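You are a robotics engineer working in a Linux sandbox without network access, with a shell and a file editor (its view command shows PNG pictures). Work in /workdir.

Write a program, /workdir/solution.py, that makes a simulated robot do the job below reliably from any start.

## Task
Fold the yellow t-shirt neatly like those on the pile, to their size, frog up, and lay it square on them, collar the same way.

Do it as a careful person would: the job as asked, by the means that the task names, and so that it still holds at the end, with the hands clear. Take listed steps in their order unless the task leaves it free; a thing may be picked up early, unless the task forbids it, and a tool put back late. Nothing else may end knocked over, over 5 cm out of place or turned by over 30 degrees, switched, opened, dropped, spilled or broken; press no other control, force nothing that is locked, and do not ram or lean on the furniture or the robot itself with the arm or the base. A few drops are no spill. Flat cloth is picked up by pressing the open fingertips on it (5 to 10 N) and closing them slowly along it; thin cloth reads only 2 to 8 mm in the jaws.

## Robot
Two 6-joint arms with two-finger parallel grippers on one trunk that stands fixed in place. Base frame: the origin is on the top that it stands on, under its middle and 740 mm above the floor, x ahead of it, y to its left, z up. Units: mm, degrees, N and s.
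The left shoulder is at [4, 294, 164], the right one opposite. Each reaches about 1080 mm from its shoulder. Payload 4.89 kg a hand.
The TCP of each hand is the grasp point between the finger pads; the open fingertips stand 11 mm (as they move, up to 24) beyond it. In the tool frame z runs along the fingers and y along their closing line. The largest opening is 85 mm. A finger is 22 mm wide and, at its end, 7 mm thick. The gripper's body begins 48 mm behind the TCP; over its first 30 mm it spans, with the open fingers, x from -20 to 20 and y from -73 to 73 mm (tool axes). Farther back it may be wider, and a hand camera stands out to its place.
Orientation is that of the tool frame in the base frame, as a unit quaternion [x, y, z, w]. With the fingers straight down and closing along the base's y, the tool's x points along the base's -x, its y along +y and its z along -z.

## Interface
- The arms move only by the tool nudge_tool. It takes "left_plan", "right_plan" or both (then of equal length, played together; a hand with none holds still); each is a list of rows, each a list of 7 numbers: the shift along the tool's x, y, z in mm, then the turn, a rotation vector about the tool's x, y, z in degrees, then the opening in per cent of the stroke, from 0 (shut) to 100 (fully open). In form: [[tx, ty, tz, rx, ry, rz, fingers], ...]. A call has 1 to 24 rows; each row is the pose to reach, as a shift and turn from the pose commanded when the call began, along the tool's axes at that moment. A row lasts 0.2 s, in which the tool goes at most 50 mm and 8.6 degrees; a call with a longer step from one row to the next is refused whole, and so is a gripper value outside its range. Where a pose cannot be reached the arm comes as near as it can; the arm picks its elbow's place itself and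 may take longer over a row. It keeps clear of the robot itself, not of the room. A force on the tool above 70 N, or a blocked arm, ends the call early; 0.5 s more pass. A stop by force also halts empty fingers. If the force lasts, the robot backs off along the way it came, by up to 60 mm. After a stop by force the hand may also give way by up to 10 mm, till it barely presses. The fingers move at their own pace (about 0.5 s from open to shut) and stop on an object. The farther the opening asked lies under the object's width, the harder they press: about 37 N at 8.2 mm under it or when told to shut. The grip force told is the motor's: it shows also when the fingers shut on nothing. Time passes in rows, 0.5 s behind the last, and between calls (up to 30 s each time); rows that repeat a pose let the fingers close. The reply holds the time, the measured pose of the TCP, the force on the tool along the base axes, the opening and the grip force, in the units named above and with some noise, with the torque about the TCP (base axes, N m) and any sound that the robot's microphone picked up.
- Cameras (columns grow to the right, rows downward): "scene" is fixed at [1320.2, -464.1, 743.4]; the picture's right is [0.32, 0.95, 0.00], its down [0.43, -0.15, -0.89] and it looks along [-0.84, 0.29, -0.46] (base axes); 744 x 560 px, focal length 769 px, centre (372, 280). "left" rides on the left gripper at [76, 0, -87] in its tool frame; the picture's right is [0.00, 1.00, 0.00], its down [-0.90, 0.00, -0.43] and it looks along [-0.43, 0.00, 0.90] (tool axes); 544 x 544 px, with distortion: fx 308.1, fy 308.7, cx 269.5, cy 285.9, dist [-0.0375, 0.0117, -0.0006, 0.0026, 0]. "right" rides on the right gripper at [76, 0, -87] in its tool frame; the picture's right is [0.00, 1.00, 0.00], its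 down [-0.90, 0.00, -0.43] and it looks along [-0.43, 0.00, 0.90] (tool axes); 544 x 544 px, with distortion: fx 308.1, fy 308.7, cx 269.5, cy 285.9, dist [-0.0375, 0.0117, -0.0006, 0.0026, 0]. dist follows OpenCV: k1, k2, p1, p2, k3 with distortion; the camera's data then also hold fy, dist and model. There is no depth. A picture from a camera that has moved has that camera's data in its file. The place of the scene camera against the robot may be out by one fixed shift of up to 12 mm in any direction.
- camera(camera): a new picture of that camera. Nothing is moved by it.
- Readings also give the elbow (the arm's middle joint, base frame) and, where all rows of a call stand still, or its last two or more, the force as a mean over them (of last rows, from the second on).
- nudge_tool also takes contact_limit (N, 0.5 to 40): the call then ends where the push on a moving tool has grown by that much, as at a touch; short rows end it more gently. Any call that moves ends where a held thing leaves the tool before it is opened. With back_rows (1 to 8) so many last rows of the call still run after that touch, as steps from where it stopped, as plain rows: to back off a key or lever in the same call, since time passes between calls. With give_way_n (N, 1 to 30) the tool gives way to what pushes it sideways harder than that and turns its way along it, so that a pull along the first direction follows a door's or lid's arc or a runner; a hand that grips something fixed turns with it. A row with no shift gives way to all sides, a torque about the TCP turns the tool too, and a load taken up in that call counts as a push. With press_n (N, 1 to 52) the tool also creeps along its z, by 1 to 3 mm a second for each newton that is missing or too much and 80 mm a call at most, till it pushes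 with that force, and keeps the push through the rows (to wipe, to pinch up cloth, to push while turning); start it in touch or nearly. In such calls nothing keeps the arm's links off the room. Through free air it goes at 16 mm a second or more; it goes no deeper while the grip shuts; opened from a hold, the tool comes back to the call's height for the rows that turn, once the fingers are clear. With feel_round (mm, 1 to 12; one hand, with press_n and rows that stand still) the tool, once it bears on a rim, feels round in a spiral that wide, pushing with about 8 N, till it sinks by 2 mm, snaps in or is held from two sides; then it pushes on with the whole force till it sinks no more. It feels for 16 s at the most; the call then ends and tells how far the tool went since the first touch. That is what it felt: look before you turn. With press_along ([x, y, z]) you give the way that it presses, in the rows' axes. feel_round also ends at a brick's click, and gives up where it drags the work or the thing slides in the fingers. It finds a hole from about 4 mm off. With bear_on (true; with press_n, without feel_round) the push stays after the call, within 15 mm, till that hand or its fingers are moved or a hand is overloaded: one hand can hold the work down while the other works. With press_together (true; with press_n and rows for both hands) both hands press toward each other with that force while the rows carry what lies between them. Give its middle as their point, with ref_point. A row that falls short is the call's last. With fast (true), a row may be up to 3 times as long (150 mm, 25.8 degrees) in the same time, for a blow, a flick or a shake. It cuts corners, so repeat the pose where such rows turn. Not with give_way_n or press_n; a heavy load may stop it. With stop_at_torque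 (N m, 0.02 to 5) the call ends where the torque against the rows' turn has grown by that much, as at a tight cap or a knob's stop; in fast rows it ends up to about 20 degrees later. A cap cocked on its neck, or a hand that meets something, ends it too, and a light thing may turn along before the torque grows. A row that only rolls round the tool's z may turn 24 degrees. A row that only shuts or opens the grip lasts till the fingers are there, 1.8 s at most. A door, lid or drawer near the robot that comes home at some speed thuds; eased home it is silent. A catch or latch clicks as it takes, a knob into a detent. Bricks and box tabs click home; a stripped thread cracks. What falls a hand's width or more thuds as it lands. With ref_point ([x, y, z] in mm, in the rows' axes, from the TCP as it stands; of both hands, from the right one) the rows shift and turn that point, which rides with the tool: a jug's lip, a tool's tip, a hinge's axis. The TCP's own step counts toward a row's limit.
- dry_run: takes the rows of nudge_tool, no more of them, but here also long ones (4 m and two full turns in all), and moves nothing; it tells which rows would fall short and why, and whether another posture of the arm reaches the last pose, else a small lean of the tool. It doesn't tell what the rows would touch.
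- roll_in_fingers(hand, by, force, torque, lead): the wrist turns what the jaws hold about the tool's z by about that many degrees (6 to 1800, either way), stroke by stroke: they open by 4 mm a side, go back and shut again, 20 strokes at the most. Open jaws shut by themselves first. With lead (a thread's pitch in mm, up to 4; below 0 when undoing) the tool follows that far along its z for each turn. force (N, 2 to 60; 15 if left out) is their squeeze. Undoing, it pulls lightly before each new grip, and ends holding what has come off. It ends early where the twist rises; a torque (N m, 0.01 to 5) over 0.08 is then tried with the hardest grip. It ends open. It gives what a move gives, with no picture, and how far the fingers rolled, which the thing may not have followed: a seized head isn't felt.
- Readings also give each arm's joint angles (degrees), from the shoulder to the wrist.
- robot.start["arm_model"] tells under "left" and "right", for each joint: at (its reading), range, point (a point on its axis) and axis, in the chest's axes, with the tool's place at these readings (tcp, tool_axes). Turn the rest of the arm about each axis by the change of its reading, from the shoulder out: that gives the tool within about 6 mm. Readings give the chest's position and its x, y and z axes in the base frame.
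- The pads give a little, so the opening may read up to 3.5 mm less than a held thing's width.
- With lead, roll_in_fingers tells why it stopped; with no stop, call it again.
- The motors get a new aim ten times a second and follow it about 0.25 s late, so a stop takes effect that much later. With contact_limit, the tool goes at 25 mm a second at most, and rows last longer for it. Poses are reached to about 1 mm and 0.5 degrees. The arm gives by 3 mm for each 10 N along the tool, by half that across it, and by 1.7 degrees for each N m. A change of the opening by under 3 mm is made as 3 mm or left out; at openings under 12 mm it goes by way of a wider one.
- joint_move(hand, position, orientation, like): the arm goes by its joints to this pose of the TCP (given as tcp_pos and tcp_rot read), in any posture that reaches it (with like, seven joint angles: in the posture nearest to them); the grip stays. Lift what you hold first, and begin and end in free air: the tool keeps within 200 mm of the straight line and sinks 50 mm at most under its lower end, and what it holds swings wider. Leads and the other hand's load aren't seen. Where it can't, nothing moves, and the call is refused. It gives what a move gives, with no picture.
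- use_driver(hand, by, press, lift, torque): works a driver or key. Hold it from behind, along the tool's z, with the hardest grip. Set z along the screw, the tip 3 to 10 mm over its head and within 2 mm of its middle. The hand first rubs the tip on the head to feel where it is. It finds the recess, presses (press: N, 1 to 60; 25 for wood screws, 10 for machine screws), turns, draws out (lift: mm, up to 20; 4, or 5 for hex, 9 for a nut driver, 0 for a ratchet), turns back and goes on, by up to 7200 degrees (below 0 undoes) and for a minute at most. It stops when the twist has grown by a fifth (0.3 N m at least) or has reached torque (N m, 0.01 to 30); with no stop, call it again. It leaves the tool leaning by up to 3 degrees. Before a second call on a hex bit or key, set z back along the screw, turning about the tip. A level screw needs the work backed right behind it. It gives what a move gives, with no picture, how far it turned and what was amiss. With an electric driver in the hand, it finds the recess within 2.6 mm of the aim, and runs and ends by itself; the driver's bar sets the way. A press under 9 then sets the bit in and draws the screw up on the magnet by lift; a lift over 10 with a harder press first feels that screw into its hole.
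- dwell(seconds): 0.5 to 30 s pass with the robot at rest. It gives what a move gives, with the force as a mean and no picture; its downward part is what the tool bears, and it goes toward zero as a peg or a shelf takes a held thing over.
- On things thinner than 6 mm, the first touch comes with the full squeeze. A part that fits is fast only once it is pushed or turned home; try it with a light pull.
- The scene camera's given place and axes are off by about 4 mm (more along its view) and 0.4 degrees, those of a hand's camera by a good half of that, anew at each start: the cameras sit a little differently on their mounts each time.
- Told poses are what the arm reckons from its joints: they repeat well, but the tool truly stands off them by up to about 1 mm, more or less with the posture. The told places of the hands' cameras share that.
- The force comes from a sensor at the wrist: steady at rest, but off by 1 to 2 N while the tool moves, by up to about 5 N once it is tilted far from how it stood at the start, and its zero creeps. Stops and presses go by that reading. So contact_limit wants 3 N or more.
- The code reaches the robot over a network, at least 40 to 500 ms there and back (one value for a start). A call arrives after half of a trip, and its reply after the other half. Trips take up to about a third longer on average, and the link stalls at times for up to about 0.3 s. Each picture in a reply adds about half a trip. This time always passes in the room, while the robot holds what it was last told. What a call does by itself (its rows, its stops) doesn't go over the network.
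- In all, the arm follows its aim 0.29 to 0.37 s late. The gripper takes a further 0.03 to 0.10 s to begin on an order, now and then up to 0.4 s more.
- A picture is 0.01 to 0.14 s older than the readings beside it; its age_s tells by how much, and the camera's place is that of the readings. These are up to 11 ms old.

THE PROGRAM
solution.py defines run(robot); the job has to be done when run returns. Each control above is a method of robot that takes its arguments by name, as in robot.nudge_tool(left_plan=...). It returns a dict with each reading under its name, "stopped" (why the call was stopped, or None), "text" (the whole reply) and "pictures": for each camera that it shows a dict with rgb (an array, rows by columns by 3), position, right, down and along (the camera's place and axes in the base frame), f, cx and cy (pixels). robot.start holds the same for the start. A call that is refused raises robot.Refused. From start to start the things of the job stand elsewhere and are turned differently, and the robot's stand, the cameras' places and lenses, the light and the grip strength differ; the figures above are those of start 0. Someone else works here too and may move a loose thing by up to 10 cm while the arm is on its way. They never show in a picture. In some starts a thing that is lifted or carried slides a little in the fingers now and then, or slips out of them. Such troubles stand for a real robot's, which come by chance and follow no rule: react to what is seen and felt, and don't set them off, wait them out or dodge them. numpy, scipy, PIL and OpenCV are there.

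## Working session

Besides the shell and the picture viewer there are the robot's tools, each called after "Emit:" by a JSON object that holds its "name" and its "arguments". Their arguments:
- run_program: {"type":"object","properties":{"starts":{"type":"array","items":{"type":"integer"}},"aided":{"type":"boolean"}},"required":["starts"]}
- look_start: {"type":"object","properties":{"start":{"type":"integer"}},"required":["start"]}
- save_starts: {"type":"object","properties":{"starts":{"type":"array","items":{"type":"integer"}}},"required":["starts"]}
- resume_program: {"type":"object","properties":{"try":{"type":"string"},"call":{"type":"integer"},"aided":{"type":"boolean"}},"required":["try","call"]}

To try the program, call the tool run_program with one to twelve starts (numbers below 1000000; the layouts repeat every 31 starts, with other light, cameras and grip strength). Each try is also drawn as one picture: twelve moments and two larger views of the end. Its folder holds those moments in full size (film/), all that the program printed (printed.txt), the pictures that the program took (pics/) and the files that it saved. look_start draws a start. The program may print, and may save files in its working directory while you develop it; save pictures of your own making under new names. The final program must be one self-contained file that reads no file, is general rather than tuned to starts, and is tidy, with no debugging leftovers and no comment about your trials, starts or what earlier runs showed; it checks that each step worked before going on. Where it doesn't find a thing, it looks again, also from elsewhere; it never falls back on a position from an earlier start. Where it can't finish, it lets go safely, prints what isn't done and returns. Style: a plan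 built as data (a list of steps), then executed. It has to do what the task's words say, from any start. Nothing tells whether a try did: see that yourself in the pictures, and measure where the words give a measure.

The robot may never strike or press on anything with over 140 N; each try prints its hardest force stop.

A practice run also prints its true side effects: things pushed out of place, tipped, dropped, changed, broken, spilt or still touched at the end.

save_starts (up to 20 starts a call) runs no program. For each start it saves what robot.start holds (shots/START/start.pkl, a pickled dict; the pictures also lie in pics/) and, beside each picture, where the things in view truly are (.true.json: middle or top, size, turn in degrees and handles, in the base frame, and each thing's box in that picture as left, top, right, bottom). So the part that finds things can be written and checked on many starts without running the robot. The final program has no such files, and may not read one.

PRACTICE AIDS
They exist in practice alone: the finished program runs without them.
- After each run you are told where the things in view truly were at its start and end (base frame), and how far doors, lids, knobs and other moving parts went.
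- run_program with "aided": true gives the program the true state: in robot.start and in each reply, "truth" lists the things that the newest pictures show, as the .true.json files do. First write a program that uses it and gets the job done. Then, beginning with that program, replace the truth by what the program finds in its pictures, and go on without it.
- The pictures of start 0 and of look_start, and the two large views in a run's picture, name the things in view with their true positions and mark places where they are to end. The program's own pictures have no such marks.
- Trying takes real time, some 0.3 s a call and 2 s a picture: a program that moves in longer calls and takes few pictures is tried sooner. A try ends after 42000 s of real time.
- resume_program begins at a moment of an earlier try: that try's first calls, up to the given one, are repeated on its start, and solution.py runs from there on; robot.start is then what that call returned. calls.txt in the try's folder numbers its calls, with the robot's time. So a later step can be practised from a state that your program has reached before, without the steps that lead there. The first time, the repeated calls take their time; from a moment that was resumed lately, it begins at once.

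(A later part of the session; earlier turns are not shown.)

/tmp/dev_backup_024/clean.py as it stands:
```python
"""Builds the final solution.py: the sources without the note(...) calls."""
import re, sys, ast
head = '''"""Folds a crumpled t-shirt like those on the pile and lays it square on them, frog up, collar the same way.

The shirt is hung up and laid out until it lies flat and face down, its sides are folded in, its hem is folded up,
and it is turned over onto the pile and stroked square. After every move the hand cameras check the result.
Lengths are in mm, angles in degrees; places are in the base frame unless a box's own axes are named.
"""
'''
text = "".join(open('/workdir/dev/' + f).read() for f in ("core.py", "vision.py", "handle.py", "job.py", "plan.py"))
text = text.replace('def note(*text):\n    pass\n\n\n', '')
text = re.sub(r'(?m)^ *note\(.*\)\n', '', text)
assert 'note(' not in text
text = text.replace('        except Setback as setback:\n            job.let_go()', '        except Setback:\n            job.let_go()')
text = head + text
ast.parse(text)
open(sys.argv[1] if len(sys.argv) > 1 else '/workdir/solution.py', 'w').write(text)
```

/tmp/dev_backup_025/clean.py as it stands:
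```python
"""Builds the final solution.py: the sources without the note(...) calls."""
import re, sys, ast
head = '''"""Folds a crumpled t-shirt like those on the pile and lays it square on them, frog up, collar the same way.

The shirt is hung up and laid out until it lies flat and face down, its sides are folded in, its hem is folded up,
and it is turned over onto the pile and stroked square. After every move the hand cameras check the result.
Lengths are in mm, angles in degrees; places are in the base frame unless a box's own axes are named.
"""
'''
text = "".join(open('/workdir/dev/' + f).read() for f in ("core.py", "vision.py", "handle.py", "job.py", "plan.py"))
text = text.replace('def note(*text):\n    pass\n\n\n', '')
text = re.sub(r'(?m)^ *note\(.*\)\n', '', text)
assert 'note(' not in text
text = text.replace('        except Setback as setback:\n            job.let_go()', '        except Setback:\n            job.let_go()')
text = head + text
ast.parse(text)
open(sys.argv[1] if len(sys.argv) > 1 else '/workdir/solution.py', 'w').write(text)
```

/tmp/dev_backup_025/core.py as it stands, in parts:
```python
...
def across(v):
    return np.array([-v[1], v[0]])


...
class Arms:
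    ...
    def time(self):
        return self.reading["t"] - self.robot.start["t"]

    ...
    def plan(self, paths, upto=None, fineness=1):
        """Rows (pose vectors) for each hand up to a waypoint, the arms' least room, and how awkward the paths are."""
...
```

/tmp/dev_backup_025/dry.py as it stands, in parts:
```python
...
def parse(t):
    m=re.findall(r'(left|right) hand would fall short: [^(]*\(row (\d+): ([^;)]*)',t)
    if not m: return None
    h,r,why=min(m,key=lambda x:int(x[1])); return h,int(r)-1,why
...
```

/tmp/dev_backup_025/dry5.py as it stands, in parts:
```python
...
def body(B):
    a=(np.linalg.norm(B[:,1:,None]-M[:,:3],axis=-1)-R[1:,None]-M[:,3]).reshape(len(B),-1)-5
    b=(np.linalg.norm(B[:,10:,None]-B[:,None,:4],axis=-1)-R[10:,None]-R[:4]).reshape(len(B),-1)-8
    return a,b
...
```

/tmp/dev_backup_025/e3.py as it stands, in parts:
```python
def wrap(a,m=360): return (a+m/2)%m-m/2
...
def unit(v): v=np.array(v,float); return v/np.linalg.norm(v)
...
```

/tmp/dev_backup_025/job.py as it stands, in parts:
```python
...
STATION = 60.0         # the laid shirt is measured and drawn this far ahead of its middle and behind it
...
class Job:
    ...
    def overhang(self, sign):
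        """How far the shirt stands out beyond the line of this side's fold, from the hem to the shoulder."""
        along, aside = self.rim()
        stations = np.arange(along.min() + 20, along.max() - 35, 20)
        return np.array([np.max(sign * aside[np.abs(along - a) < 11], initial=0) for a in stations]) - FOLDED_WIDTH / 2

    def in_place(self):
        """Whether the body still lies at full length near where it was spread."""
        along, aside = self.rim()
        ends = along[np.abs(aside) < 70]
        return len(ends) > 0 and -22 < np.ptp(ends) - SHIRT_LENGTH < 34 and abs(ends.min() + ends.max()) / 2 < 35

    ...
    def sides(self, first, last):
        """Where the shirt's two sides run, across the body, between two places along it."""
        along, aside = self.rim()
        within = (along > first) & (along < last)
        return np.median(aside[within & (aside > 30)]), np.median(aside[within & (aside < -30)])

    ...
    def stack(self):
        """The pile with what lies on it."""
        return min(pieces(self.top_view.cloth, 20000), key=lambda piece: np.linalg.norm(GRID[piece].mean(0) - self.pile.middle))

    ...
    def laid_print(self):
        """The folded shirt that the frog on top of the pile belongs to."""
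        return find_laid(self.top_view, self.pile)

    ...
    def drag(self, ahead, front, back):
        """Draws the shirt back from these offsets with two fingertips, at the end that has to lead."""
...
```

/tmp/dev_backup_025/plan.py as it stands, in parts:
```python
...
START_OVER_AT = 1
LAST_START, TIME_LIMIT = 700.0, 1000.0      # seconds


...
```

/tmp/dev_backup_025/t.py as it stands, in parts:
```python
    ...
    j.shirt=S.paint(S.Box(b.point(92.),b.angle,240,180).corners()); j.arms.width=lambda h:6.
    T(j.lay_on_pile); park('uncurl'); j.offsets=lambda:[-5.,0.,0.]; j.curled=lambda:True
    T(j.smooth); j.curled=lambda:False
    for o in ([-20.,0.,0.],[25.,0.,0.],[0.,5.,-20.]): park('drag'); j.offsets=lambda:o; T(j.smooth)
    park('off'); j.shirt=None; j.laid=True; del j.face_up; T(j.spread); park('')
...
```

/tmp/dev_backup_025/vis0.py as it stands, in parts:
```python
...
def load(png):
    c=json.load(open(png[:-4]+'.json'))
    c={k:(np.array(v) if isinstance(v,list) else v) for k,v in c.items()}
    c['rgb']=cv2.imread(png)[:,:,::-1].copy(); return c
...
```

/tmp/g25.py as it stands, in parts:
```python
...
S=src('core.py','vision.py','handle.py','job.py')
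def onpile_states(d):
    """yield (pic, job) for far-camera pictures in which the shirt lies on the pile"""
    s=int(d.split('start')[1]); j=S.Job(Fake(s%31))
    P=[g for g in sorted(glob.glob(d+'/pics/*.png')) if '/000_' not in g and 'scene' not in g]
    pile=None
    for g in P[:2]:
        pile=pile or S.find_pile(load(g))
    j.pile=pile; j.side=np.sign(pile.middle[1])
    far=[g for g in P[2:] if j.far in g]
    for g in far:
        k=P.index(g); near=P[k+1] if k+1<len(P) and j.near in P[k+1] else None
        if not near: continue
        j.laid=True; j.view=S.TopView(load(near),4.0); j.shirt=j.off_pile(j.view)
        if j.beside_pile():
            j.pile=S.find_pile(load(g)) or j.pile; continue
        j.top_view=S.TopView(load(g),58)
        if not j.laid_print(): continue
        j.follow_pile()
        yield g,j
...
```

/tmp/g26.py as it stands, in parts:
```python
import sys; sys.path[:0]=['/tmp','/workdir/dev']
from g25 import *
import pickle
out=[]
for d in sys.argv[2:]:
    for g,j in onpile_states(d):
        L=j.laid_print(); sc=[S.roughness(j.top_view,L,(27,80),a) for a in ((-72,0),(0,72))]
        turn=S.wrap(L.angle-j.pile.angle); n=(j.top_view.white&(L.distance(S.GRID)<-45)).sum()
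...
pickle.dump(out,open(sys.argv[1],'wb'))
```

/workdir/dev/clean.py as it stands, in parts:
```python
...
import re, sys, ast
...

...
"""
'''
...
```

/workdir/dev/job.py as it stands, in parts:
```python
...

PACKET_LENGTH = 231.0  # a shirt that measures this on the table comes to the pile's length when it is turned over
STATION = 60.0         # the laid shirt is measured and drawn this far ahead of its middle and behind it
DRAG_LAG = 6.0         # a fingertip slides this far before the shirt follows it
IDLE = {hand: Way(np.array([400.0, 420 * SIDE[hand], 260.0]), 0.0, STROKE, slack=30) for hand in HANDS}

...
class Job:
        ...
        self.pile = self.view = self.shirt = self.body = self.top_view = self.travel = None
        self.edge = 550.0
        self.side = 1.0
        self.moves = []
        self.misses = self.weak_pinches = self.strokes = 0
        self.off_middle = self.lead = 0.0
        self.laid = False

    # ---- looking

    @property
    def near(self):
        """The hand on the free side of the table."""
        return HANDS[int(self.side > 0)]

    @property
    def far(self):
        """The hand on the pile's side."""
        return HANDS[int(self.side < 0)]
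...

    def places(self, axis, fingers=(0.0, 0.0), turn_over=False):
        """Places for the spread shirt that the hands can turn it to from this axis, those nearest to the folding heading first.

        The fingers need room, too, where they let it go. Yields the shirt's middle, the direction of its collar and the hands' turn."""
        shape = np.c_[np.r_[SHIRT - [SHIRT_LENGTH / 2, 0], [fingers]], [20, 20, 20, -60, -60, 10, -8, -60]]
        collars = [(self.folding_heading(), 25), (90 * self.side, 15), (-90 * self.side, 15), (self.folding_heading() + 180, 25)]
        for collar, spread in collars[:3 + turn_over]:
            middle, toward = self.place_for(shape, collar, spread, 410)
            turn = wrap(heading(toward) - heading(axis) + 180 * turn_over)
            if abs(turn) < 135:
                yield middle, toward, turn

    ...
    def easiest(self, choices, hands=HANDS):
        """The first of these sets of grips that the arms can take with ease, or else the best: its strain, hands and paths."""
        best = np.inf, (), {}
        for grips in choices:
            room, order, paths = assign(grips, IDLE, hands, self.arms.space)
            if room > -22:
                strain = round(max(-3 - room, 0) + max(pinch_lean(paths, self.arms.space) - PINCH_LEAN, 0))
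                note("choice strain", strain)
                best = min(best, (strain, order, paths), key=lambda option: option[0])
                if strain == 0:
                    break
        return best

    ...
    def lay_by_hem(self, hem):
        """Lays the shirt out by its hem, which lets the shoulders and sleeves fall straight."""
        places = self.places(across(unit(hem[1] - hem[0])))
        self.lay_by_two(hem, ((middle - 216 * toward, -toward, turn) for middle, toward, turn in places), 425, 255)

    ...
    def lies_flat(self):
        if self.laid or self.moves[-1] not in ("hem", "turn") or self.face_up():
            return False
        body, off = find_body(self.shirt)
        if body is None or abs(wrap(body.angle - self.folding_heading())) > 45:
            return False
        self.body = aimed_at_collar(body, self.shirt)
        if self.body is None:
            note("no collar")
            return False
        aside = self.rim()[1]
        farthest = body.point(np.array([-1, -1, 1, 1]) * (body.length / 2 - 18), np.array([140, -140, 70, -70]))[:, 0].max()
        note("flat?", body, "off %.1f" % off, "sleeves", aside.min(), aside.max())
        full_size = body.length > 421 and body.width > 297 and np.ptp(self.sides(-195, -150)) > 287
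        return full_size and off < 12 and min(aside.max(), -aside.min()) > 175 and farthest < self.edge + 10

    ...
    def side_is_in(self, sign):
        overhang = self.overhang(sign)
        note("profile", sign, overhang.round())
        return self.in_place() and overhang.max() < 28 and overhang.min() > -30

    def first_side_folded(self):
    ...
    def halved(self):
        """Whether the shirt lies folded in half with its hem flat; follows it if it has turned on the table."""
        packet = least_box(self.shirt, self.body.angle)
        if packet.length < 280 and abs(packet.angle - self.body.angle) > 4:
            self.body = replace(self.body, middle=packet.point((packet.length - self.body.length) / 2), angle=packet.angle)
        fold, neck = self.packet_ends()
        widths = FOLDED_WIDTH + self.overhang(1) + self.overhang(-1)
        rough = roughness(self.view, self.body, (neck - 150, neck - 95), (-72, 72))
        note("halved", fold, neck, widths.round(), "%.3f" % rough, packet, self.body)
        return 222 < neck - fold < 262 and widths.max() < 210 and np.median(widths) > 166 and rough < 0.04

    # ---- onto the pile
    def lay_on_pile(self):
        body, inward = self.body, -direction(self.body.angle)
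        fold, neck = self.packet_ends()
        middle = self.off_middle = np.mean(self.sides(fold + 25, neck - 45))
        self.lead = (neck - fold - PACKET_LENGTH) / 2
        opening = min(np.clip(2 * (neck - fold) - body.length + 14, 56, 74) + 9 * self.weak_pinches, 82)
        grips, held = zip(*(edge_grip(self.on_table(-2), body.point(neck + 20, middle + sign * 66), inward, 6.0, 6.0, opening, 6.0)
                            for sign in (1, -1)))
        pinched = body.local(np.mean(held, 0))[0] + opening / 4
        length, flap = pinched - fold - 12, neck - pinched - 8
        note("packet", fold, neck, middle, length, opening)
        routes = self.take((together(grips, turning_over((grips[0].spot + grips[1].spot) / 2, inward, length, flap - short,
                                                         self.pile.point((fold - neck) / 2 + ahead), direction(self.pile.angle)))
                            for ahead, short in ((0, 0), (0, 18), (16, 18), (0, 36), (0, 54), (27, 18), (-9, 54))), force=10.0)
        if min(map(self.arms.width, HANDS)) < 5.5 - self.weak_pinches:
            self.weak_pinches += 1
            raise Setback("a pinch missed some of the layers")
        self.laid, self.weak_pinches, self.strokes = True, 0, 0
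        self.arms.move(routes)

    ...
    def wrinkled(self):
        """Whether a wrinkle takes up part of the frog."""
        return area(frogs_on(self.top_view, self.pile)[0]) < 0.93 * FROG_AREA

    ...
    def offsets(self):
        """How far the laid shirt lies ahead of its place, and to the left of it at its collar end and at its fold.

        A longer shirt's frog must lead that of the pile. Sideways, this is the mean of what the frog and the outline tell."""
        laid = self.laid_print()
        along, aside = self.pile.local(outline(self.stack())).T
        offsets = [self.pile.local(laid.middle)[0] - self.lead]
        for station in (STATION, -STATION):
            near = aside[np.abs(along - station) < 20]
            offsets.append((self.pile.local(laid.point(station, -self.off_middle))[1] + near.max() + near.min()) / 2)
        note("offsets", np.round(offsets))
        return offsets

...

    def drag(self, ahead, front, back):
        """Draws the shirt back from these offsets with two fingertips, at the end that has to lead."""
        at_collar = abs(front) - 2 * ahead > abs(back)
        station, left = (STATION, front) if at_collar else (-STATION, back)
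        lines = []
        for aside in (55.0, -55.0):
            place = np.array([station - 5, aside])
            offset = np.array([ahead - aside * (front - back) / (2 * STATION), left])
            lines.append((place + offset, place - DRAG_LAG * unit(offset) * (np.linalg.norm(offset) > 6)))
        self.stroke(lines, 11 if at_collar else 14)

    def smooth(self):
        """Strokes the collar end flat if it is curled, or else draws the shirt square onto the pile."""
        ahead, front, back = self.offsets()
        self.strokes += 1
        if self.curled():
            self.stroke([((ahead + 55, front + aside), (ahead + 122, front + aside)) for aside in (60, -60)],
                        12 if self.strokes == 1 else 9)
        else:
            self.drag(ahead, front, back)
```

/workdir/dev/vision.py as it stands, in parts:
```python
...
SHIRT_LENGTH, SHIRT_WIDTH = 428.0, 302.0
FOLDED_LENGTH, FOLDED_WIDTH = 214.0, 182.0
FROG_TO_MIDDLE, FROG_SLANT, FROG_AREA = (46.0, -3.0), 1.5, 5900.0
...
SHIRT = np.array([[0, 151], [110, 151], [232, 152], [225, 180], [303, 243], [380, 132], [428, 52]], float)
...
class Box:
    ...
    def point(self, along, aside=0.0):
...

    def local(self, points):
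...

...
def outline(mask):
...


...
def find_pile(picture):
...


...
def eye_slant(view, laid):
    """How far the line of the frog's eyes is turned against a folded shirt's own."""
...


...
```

```bash
cd /workdir; python3 - <<'EOF'
def sub(path,a,b,n=1):
    s=open(path).read(); assert s.count(a)==n,(path,a,s.count(a)); open(path,'w').write(s.replace(a,b))
V='dev/vision.py'; J='dev/job.py'; P='dev/plan.py'
sub(P,'''LAST_START, TIME_LIMIT = 700.0, 1000.0      # seconds
''','')
sub(J,'''PACKET_LENGTH = 231.0 ''','''PACKET_LENGTH = 234.0 ''')
sub(J,'''IDLE = {''','''LAST_START = 700.0     # after so many seconds the shirt is not spread anew
TIME_LIMIT = 1000.0    # and after so many no step is tried again
IDLE = {''')
sub(J,'''    # ---- looking

''','''    def leeway(self):
        """How much of their allowance the checks grant: none at first, all of it when there is no time to start over."""
        return np.clip(1 - (LAST_START - self.arms.time()) / 220, 0, 1)

    # ---- looking

''')
sub(J,'''    def places(self, axis, fingers=(0.0, 0.0), turn_over=False):
        """Places for the spread shirt that the hands can turn it to from this axis, those nearest to the folding heading first.

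        The fingers need room, too, where they let it go. Yields the shirt's middle, the direction of its collar and the hands' turn."""
        shape = np.c_[np.r_[SHIRT - [SHIRT_LENGTH / 2, 0], [fingers]],''','''    def places(self, axis, spot, turn_over=False):
        """Places for the spread shirt that the hands can turn it to from this axis, those nearest to the folding heading first.

        A spot on either side of it needs room, too. Yields the shirt's middle, the direction of its collar and the hands' turn."""
        shape = np.c_[np.r_[SHIRT - [SHIRT_LENGTH / 2, 0], [spot]],''')
sub(J,'''        places = self.places(across(unit(hem[1] - hem[0])))
''','''        dangling_sleeve = 200.0, 190.0
        places = self.places(across(unit(hem[1] - hem[0])), dangling_sleeve)
''')
sub(J,'''                if strain == 0:
''','''                if strain <= 2:
''')
sub(J,'''        full_size = body.length > 421 and body.width > 297 and np.ptp(self.sides(-195, -150)) > 287
''','''        full_size = min(body.length - 421, body.width - 297, np.ptp(self.sides(-195, -150)) - 287) > -7 * self.leeway()
''')
sub(J,'''        return self.in_place() and overhang.max() < 28 and overhang.min() > -30
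''','''        return self.in_place() and np.abs(overhang + 1).max() < 29 + 6 * self.leeway()
''')
sub(J,'''        return 222 < neck - fold < 262 and widths.max() < 210 and np.median(widths) > 166 and rough < 0.04
''','''        off_size = max(abs(neck - fold - 242) - 20, widths.max() - 210, 166 - np.median(widths))
        return off_size < 8 * self.leeway() and rough < 0.04 * (1 + self.leeway())
''')
sub(J,'''self.pile.point((fold - neck) / 2 + ahead)''','''self.pile.point((fold - neck) / 2 - 5 + ahead)''')
sub(J,'''((0, 0), (0, 18), (16, 18), (0, 36), (0, 54), (27, 18), (-9, 54))''','''((0, 0), (0, 18), (0, 36), (18, 18), (0, 54), (30, 18), (-6, 54))''')
sub(J,'''< 0.93 * FROG_AREA''','''< (0.93 - 0.05 * self.leeway()) * FROG_AREA''')
sub(J,'''        """How far the laid shirt lies ahead of its place, and to the left of it at its collar end and at its fold.

        A longer shirt's frog must lead that of the pile. Sideways, this is the mean of what the frog and the outline tell."""
        laid = self.laid_print()
        along, aside = self.pile.local(outline(self.stack())).T
        offsets = [self.pile.local(laid.middle)[0] - self.lead]
''','''        """How far the laid shirt lies ahead of its place, its left edge ahead of that, and its collar end and fold to the left.

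        A longer shirt's frog must lead that of the pile. Sideways, this is the mean of what the frog and the outline tell."""
        laid = self.laid_print()
        along, aside = self.pile.local(outline(self.stack())).T
        slant = np.clip(wrap(laid.angle - self.pile.angle) + eye_slant(self.top_view, laid), -15, 15)
        offsets = [self.pile.local(laid.middle)[0] - self.lead, -np.radians(slant) * FOLDED_WIDTH / 2]
''')
sub(J,'''    def drag(self, ahead, front, back):''','''    def drag(self, ahead, skew, front, back):''')
sub(J,'''np.array([ahead - aside * (front - back) / (2 * STATION), left])''','''np.array([ahead + skew * aside / (FOLDED_WIDTH / 2), left])''')
sub(J,'''        ahead, front, back = self.offsets()''','''        ahead, skew, front, back = self.offsets()''')
sub(J,'''self.drag(ahead, front, back)''','''self.drag(ahead, skew, front, back)''')
sub('dev/t.py','j.offsets=lambda:[-5.,0.,0.]','j.offsets=lambda:[-5.,0.,0.,0.]')
sub('dev/t.py','([-20.,0.,0.],[25.,0.,0.],[0.,5.,-20.])','([-20.,0.,0.,0.],[25.,0.,0.,0.],[0.,-15.,5.,-20.])')
sub('/tmp/g25.py','''    for g in P[:2]:
        pile=pile or S.find_pile(load(g))''','''    for g in P[:6]:
        pile=pile or S.find_pile(load(g))''')
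EOF
(timeout 570 python3 dev/t.py 1 16 17 24 12 15 29 > /tmp/t1.txt 2>&1) & python3 /tmp/g26.py /tmp/s24.pkl runs/024_* > /tmp/b.txt; timeout 400 python3 dev/t.py 2 21 22 30 7 26 9 > /tmp/t2.txt 2>&1;  wait; cat /tmp/b.txt /tmp/t1.txt /tmp/t2.txt
```

```text
start217 108 rough 0.038 0.032 turn   3.1 eyes  -3.4 n 175 [-15.   5.  -3.  -8.]
start217 114 rough 0.039 0.036 turn   2.8 eyes  -2.1 n 173 [-9.  3. -1. -8.]
start217 120 rough 0.039 0.036 turn   3.5 eyes  -2.1 n 178 [-7.  3.  0. -8.]
start218 237 rough 0.037 0.030 turn   7.7 eyes   9.0 n 165 [ 21. -14.   6. -12.]
start218 243 rough 0.030 0.029 turn   6.2 eyes   2.2 n 179 [10. -4. 11. -2.]
start219 157 rough 0.034 0.031 turn   1.3 eyes  -0.8 n 146 [24.  1. -3. -0.]
start219 163 rough 0.029 0.030 turn   5.4 eyes   3.4 n 164 [ 8. -5.  6. -1.]
start220 095 rough 0.026 0.027 turn   1.4 eyes   2.4 n 167 [-1. -4. 13.  9.]
start221 107 rough 0.058 0.053 turn  -1.2 eyes   1.2 n 163 [-6. -2. -9. -5.]
start222 232 rough 0.055 0.040 turn  -0.9 eyes   1.1 n 145 [-3. -2. -3. -3.]
start223 226 rough 0.048 0.046 turn  21.1 eyes   7.2 n 128 [-31. -11.  24.   0.]
start223 232 rough 0.043 0.038 turn   0.9 eyes   1.3 n 125 [-5. -2.  1. -5.]
start224 307 rough 0.028 0.034 turn   6.1 eyes   8.7 n 169 [-14. -14.  15.   3.]
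start224 313 rough 0.028 0.031 turn  -1.2 eyes   3.3 n 174 [-2. -5.  4.  2.]
start225 340 rough 0.049 0.035 turn  -1.7 eyes   0.9 n 160 [-10.  -1.  -5.  -8.]
start225 345 rough 0.045 0.032 turn  -2.5 eyes   0.8 n 167 [-7. -1. -6. -8.]
start226 245 rough 0.074 0.040 turn  -3.8 eyes   0.8 n 136 [-1. -1. -4.  5.]
start227 201 rough 0.036 0.050 turn   2.6 eyes   4.6 n 152 [-10.  -7.   7.  -0.]
start227 206 rough 0.029 0.031 turn   1.6 eyes   2.7 n 173 [ 1. -4.  6. -1.]
start243 193 rough 0.051 0.041 turn   4.5 eyes   4.1 n 153 [ -7.  -6.  -1. -14.]
start243 199 rough 0.043 0.038 turn   4.7 eyes   3.3 n 159 [ -6.  -5.  -1. -14.]
1 [ 163 -189    1] 700 t=228 | one r10 near | ends r9 | sleeves r8 ->180 | hem r11 ->175 | SIDES [413. 110.] 175 r22 r18 |  r15 | half r10 | pile r-19 choice strain 16 r-19 choice strain 16 r-19 choice strain 16 r-13 choice strain 10 r-19 choice strain 16 r4 | uncurl r15 r15 | drag r17 r17 | drag r7 r7 | drag r5 r10 near r8 FAR | off r7 near | 
12 [ 313. -224.   24.] 700 t=221 | one r10 near | ends r10 | sleeves r11 ->170 | hem r15 ->170 | SIDES [408. 120.] 170 r21 r10 |  r15 | half r11 | pile r-1 L15 ROOM -1 {} {'left': array([ 414., -107.,  122.,  -66.]), 'right': array([ 468., -227.,  122.,  114.])} | uncurl r12 r12 | drag r12 r12 | drag r13 r13 | drag r11 r11 | off r11 FAR | 
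15 [ 285. -206.   27.] 700 t=223 | one r10 near | ends r8 | sleeves r9 ->170 | hem r21 ->165 | SIDES [403. 131.] 165 r21 r11 |  r14 | half r12 | pile r6 L15 | uncurl r12 r12 | drag r12 r12 | drag r13 r13 | drag r11 r11 | off r12 FAR | 
16 [ 216. -214.  -23.] 700 t=230 | one r10 near | ends r20 | sleeves r11 ->180 | hem r15 ->180 | SIDES [428. 110.] 180 r20 r9 |  r15 | half r10 | pile r7 ROOM -2 {} {'left': array([ 370., -208.,  122., -113.]), 'right': array([ 318., -329.,  122.,   67.])} | uncurl r11 r11 | drag r13 r13 | drag r5 r10 near r7 FAR | drag r-1 r15 FAR r7 FAR | off r3 L15 FAR | 
17 [ 274 -218   12] 700 t=221 | one r10 near | ends r10 | sleeves r15 ->170 | hem r23 ->170 | SIDES [408. 130.] 170 r21 r10 |  r15 | half r11 | pile r3 L15 | uncurl r10 r10 | drag r13 r13 | drag r10 r10 | drag r9 r9 | off r11 FAR | 
24 [ 254 -268    8] 700 t=222 | one r10 near | ends r10 | sleeves r15 ->175 | hem r10 ->175 | SIDES [408. 100.] 175 r22 r16 |  r15 | half r10 | pile r2 ROOM -0 {} {'left': array([ 384., -183.,  122.,  -82.]), 'right': array([ 401., -314.,  122.,   98.])} | uncurl r18 r18 | drag r10 r10 | drag r5 r8 FAR r15 FAR | drag r8 r8 | off r16 FAR | 
29 [ 281. -239.   -3.] 700 t=220 | one r10 near | ends r16 | sleeves r10 ->175 | hem r18 ->175 | SIDES [418. 120.] 175 r22 r9 |  r15 | half r8 | pile r8 | uncurl r13 r13 | drag r14 r14 | drag r10 r10 | drag r7 r7 | off r10 FAR | 
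2 [ 314 -332  -17] 700 t=225 | one r10 near | ends r17 | sleeves r28 ->180 | hem r13 ->180 | SIDES [408.  40.] 180 r22 r9 |  r15 | half r18 | pile r2 | uncurl r6 r6 | drag r3 r51 FAR r20 FAR | drag r8 r8 | drag r1 r19 FAR r17 FAR | off r29 FAR | 
7 [212. 213. 155.] 545 t=226 | one r10 near | ends r12 | sleeves r10 ->0 | hem r6 L15 ->-0 | SIDES [337. -80.] -0 r2 L25 choice strain 5 r9 |  r2 L25 choice strain 5 r5 L20 | half r2 | pile r-25 r-11 choice strain 8 r5 | uncurl r8 r8 | drag r8 r8 | drag r12 r12 | drag r11 r11 | off r10 near | 
9 [462. 187. 180.] 643 t=216 | one r10 near | ends r8 | sleeves r13 ->-10 | hem r11 L15 ->-10 | SIDES [ 422. -160.] -10 r8 L25 choice strain 5 r9 |  r0 L35 choice strain 15 r6 L30 choice strain 10 r6 L25 choice strain 5 r10 near | half r7 | pile r17 | uncurl r24 r24 | drag r14 r14 | drag r14 r14 | drag r14 r14 | off r7 FAR | 
21 [ 286 -324  -31] 700 t=229 | one r10 near | ends r17 | sleeves r12 ->180 | hem r11 ->180 | SIDES [413.  40.] 180 r22 r9 |  r15 | half r18 | pile r-4 choice strain 1 ROOM -5 {} {'left': array([ 439., -339.,  122., -121.]), 'right': array([ 371., -452.,  122.,   59.])} | uncurl r1 r33 FAR r14 FAR | drag r-7 r50 FAR r10 FAR | drag r4 r19 FAR r10 FAR | drag r5 r5 | off r29 FAR | 
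22 [ 323 -313  -31] 700 t=232 | one r10 near | ends r15 | sleeves r22 ->175 | hem r9 ->180 | SIDES [418.  70.] 180 r22 r9 |  r15 | half r10 | pile r-4 choice strain 1 ROOM -4 {} {'left': array([ 476., -328.,  122., -121.]), 'right': array([ 408., -441.,  122.,   59.])} | uncurl r14 r14 | drag r2 r51 FAR r17 FAR | drag r10 r10 | drag r10 r10 | off r10 FAR | 
26 [330. 169. 203.] 545 t=229 | one r10 near | ends r11 | sleeves r9 ->-10 | hem r9 L30 choice strain 10 r5 L30 choice strain 10 r9 L30 choice strain 10 ->-10 | SIDES [ 322. -130.] -10 r-18 L35 choice strain 30 PULL r8 |  r-4 L20 choice strain 1 ROOM -4 {'most': 21} {'left': array([ 381., -313.,    5.,  -10.]), 'right': array([ 125., -179.,    5.,  -10.])} | half r9 | pile r12 | uncurl r17 r17 | drag r12 r12 | drag r12 r12 | drag r11 r11 | off r8 FAR | 
30 [ 278 -316   21] 700 t=241 | one r10 near | ends r12 | sleeves r17 ->175 | hem r8 ->175 | SIDES [408.  60.] 175 r22 r9 |  r15 | half r10 | pile r-17 choice strain 14 r-17 choice strain 14 r-17 choice strain 14 r-5 choice strain 2 ROOM -5 {} {'left': array([ 385., -204.,  122.,  -69.]), 'right': array([ 432., -328.,  122.,  111.])} | uncurl r13 r13 | drag r7 r7 | drag r4 r15 FAR r12 FAR | drag r9 r9 ROOM -3 {'most': 21} {'right': array([ 349., -316.,  396.,    0.]), 'left': array([491., 150., 541.,   0.])} | off r42 FAR | 
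```

```bash
cd /workdir; (timeout 570 sh -c 'python3 dev/t.py -late 1 15 17 21 29 7 9 23; python3 dev/t.py -late -u 2 12' > /tmp/t1.txt 2>&1) & timeout 570 python3 dev/t.py -late -u 16 22 24 30 20 26 14 0 28 > /tmp/t2.txt 2>&1;  wait; cat /tmp/t1.txt /tmp/t2.txt | sed 's/| half.*//'
```

```text
1 [ 163 -189    1] 700 t=249 | one r10 near | ends r9 | hem r6 ->-100 | top r8 ->175 | hem r11 ->175 | SIDES [413. 110.] 175 r22 r18 |  r15 
7 [212. 213. 155.] 545 t=247 | one r10 near | ends r12 | hem r14 ->-0 | top r11 ->95 | hem r13 ->-0 | SIDES [337. -80.] -0 r1 L25 choice strain 5 r9 |  r1 L25 choice strain 5 r6 L20 
9 [462. 187. 180.] 643 t=237 | one r10 near | ends r8 | hem r15 ->-10 | top r10 ->90 | hem r16 ->-10 | SIDES [ 422. -160.] -10 r8 L25 choice strain 5 r9 |  r0 L35 choice strain 15 r6 L30 choice strain 10 r6 L25 choice strain 5 r10 near 
15 [ 285. -206.   27.] 700 t=243 | one r10 near | ends r8 | hem r14 ->-90 | top r13 ->165 | hem r21 ->165 | SIDES [403. 131.] 165 r21 r11 |  r14 
17 [ 274 -218   12] 700 t=243 | one r10 near | ends r10 | hem r8 ->-90 | top r14 ->-165 | hem r23 ->170 | SIDES [408. 130.] 170 r21 r10 |  r15 
21 [ 286 -324  -31] 700 t=250 | one r10 near | ends r17 | hem r9 ->-90 | top r15 ->180 | hem r11 ->180 | SIDES [413.  40.] 180 r22 r9 |  r15 
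23 [294. 189. 184.] 643 t=238 | one r10 near | ends r9 | hem r19 ->-0 | top r6 ->95 | hem r12 ->-0 | SIDES [427. -90.] -0 r16 r16 |  r9 
29 [ 281. -239.   -3.] 700 t=241 | one r10 near | ends r16 | hem r9 ->-95 | top r14 ->175 | hem r18 ->175 | SIDES [418. 120.] 175 r22 r9 |  r15 
2 [ 314 -332  -17] 700 t=248 | one r10 near | ends r17 | hem r8 ->-90 | top r15 ->180 | hem r13 ->180 | SIDES [408.  40.] 180 r22 r9 |  r15 
12 [ 313. -224.   24.] 700 t=241 | one r10 near | ends r10 | hem r10 ->-85 | top r16 ->170 | hem r15 ->170 | SIDES [408. 120.] 170 r21 r10 |  r15 
0 [307 285 214] 643 t=244 | one r10 near | ends r13 | hem r11 ->-0 | top r9 ->90 | hem r11 ->-0 | SIDES [422. -10.] -0 r22 r9 |  r15 
14 [403. 187. 174.] 643 t=237 | one r10 near | ends r14 | hem r11 ->-5 | top r11 ->90 | hem r11 ->-5 | SIDES [ 427. -120.] -5 r10 r9 |  r10 
16 [ 216. -214.  -23.] 700 t=253 | one r10 near | ends r20 | hem r9 ->-95 | top r14 ->-175 | hem r13 ->180 | SIDES [428. 110.] 180 r18 r11 |  r15 
20 [268. 255. 196.] 545 t=251 | one r10 near | ends r12 | hem r8 ->-0 | top r8 ->90 | hem r11 ->-0 | SIDES [342. -40.] -0 r6 L15 r14 L15 |  r12 
22 [ 323 -313  -31] 700 t=254 | one r10 near | ends r15 | hem r12 ->-90 | top r18 ->180 | hem r9 ->180 | SIDES [418.  70.] 180 r22 r18 |  r15 
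24 [ 254 -268    8] 700 t=246 | one r10 near | ends r10 | hem r7 ->-90 | top r18 ->-170 | hem r22 ->175 | SIDES [408. 100.] 175 r22 r16 |  r15 
26 [330. 169. 203.] 545 t=248 | one r10 near | ends r11 | hem r10 L15 ->-10 | top r11 ->95 | hem r10 ->-10 | SIDES [ 322. -130.] -10 r-18 L35 choice strain 30 PULL r8 |  r-4 L20 choice strain 1 ROOM -4 {'most': 21} {'left': array([ 381., -313.,    5.,  -10.]), 'right': array([ 125., -179.,    5.,  -10.])} 
28 [435. 227. 163.] 700 t=240 | one r10 near | ends r14 | hem r13 ->-5 | top r11 ->85 | hem r12 ->-5 | SIDES [447. -90.] -5 r12 r9 |  r15 
30 [ 278 -316   21] 700 t=262 | one r10 near | ends r12 | hem r9 ->-85 | top r20 ->175 | hem r8 ->175 | SIDES [408.  60.] 175 r22 r9 |  r15 
```

```bash
cd /workdir; rp(){ s=$1; timeout 550 python3 /tmp/smoke$s.py 025_start$s core.py vision.py handle.py job.py plan.py devwrap.py main_plain.py > /tmp/rp$s.out 2>&1; echo $s $(tail -2 /tmp/rp$s.out) ; grep -h 'offsets\|stroke\|FAILED' /tmp/rp$s/log.txt | uniq | head -12; }; (for s in 238 230 234; do rp $s; done) > /tmp/a.txt & (for s in 236 235 229; do rp $s; done) > /tmp/b.txt ; wait; cat /tmp/a.txt /tmp/b.txt; python3 dev/clean.py; diff dev/final_025.py solution.py; python3 -m pyflakes solution.py 2>/dev/null; awk 'length>140' solution.py; head -20 solution.py
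```

```text
238 ^^^^^^^^^^^ AssertionError
offsets [ 46.  -8.   2. -15.]
stroke [[[-24.0, 40.0], [-71.0, 57.0]], [[-14.0, -70.0], [-71.0, -53.0]]] 14
offsets [ 9. 16. -3. -2.]
stroke [[[-47.0, 53.0], [-71.0, 56.0]], [[-66.0, -57.0], [-65.0, -55.0]]] 14
offsets [ 9. 16. -3. -2.]
stroke [[[-47.0, 53.0], [-71.0, 56.0]], [[-66.0, -57.0], [-65.0, -55.0]]] 14
offsets [ 9. 16. -3. -2.]
stroke [[[-47.0, 53.0], [-71.0, 56.0]], [[-66.0, -57.0], [-65.0, -55.0]]] 14
offsets [ 9. 16. -3. -2.]
stroke [[[-47.0, 53.0], [-71.0, 56.0]], [[-66.0, -57.0], [-65.0, -55.0]]] 14
offsets [ 9. 16. -3. -2.]
FAILED smooth and square it on the pile 235.19999999999993
230 The shirt lies folded on the pile. cpu 21.978879857
offsets [ 8. -2. -2.  4.]
stroke [[[63.0, 58.0], [130.0, 58.0]], [[63.0, -62.0], [130.0, -62.0]]] 12
offsets [11.  1. -4.  5.]
234 The shirt lies folded on the pile. cpu 20.008330916
offsets [-10.  -2.  -3.  -7.]
236 The shirt lies folded on the pile. cpu 18.307592032000002
offsets [ 7.  4. -6. 13.]
stroke [[[-56.0, 68.0], [-69.0, 50.0]], [[-60.0, -42.0], [-67.0, -61.0]]] 14
offsets [ 5. -3. -3.  2.]
235 The shirt lies folded on the pile. cpu 22.608402574
offsets [ 4.  5.  2. -4.]
229 The shirt lies folded on the pile. cpu 38.262605748
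offsets [ 21. -15.  -3.  -3.]
stroke [[[-53.0, 52.0], [-71.0, 56.0]], [[-35.0, -58.0], [-71.0, -54.0]]] 14
offsets [  3. -11.   3.  -2.]
436a437
>         self.white = self.seen & (blue > 0.8 * green) & (red > 0.85 * green)
562a564,571
> def eye_slant(view, laid):
>     """How far the line of the frog's eyes is turned against a folded shirt's own."""
>     eyes = GRID[view.white & (laid.distance(GRID) < -45)]
>     if len(eyes) < 60:
>         return 0.0
>     return wrap(heading(np.linalg.svd(eyes - eyes.mean(0))[2][0]) - 90 - laid.angle, 180)
> 
> 
640c649
<     """How sharp the edges of light and shade are in a part of a box."""
---
>     """How sharp the edges of light and shade are on the cloth in a part of a box."""
643c652
<     return float(np.percentile(np.hypot(*np.gradient(shade)), 96))
---
>     return float(np.percentile(np.hypot(*np.gradient(shade)) * (sample(depth_map(view.cloth), places) > 5), 96))
825c834
< PACKET_LENGTH = 231.0  # a shirt that measures this on the table comes to the pile's length when it is turned over
---
> PACKET_LENGTH = 234.0  # a shirt that measures this on the table comes to the pile's length when it is turned over
827a837,838
> LAST_START = 700.0     # after so many seconds the shirt is not spread anew
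> TIME_LIMIT = 1000.0    # and after so many no step is tried again
846a858,861
>     def leeway(self):
>         """How much of their allowance the checks grant: none at first, all of it when there is no time to start over."""
>         return np.clip(1 - (LAST_START - self.arms.time()) / 220, 0, 1)
> 
947c962
<     def places(self, axis, fingers=(0.0, 0.0), turn_over=False):
---
>     def places(self, axis, spot, turn_over=False):
950,951c965,966
<         The fingers need room, too, where they let it go. Yields the shirt's middle, the direction of its collar and the hands' turn."""
<         shape = np.c_[np.r_[SHIRT - [SHIRT_LENGTH / 2, 0], [fingers]], [20, 20, 20, -60, -60, 10, -8, -60]]
---
>         A spot on either side of it needs room, too. Yields the shirt's middle, the direction of its collar and the hands' turn."""
>         shape = np.c_[np.r_[SHIRT - [SHIRT_LENGTH / 2, 0], [spot]], [20, 20, 20, -60, -60, 10, -8, -60]]
969c984
<                 if strain == 0:
---
>                 if strain <= 2:
1103c1118,1119
<         places = self.places(across(unit(hem[1] - hem[0])))
---
>         dangling_sleeve = 200.0, 190.0
>         places = self.places(across(unit(hem[1] - hem[0])), dangling_sleeve)
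1156c1172
<         full_size = body.length > 421 and body.width > 297 and np.ptp(self.sides(-195, -150)) > 287
---
>         full_size = min(body.length - 421, body.width - 297, np.ptp(self.sides(-195, -150)) - 287) > -7 * self.leeway()
1220c1236
<         return self.in_place() and overhang.max() < 28 and overhang.min() > -30
---
>         return self.in_place() and np.abs(overhang + 1).max() < 29 + 6 * self.leeway()
1264c1280,1281
<         return 222 < neck - fold < 262 and widths.max() < 210 and np.median(widths) > 166 and rough < 0.04
---
>         off_size = max(abs(neck - fold - 242) - 20, widths.max() - 210, 166 - np.median(widths))
>         return off_size < 8 * self.leeway() and rough < 0.04 * (1 + self.leeway())
1279,1280c1296,1297
<                                                          self.pile.point((fold - neck) / 2 + ahead), direction(self.pile.angle)))
<                             for ahead, short in ((0, 0), (0, 18), (16, 18), (0, 36), (0, 54), (27, 18), (-9, 54))), force=10.0)
---
>                                                          self.pile.point((fold - neck) / 2 - 5 + ahead), direction(self.pile.angle)))
>                             for ahead, short in ((0, 0), (0, 18), (0, 36), (18, 18), (0, 54), (30, 18), (-6, 54))), force=10.0)
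1316c1333
<         return area(frogs_on(self.top_view, self.pile)[0]) < 0.93 * FROG_AREA
---
>         return area(frogs_on(self.top_view, self.pile)[0]) < (0.93 - 0.05 * self.leeway()) * FROG_AREA
1325c1342
<         """How far the laid shirt lies ahead of its place, and to the left of it at its collar end and at its fold.
---
>         """How far the laid shirt lies ahead of its place, its left edge ahead of that, and its collar end and fold to the left.
1330c1347,1348
<         offsets = [self.pile.local(laid.middle)[0] - self.lead]
---
>         slant = np.clip(wrap(laid.angle - self.pile.angle) + eye_slant(self.top_view, laid), -15, 15)
>         offsets = [self.pile.local(laid.middle)[0] - self.lead, -np.radians(slant) * FOLDED_WIDTH / 2]
1362c1380
<     def drag(self, ahead, front, back):
---
>     def drag(self, ahead, skew, front, back):
1369c1387
<             offset = np.array([ahead - aside * (front - back) / (2 * STATION), left])
---
>             offset = np.array([ahead + skew * aside / (FOLDED_WIDTH / 2), left])
1375c1393
<         ahead, front, back = self.offsets()
---
>         ahead, skew, front, back = self.offsets()
1381c1399
<             self.drag(ahead, front, back)
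---
>             self.drag(ahead, skew, front, back)
1409d1426
< LAST_START, TIME_LIMIT = 700.0, 1000.0      # seconds
"""Folds a crumpled t-shirt like those on the pile and lays it square on them, frog up, collar the same way.

The shirt is hung up and laid out until it lies flat and face down, its sides are folded in, its hem is folded up,
and it is turned over onto the pile and stroked square. After every move the hand cameras check the result.
Lengths are in mm, angles in degrees; places are in the base frame unless a box's own axes are named.
"""
import itertools
import re
from dataclasses import dataclass, replace
from typing import Callable

import cv2
import numpy as np
from scipy import ndimage, optimize
from scipy.spatial.transform import Rotation

HANDS = ("left", "right")
SIDE = {"left": 1.0, "right": -1.0}
DOWN = np.diag([-1.0, 1.0, -1.0])
UP = np.array([0.0, 0.0, 1.0])
```

```bash
cd /workdir; sed -i 's/    if len(eyes) < 60:/    if len(eyes) < 100:/; s/"""How far the line of the frog.s eyes is turned against a folded shirt.s own."""/"""How far the line of the frog'"'"'s eyes, where both show, is turned against a folded shirt'"'"'s own."""/' dev/vision.py; python3 dev/clean.py; grep -n -A6 'def eye_slant' solution.py; python3 -c "import ast;ast.parse(open('solution.py').read())"; grep -c 'note(' solution.py; cp solution.py dev/final_026.py; rm -rf /tmp/dev_backup_026; cp -r dev /tmp/dev_backup_026; df -h /workdir | tail -1
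```

```text
564:def eye_slant(view, laid):
565-    """How far the line of the frog's eyes, where both show, is turned against a folded shirt's own."""
566-    eyes = GRID[view.white & (laid.distance(GRID) < -45)]
567-    if len(eyes) < 100:
568-        return 0.0
569-    return wrap(heading(np.linalg.svd(eyes - eyes.mean(0))[2][0]) - 90 - laid.angle, 180)
570-
0
/dev/vda        252G  2.6G   79G   4% /
```

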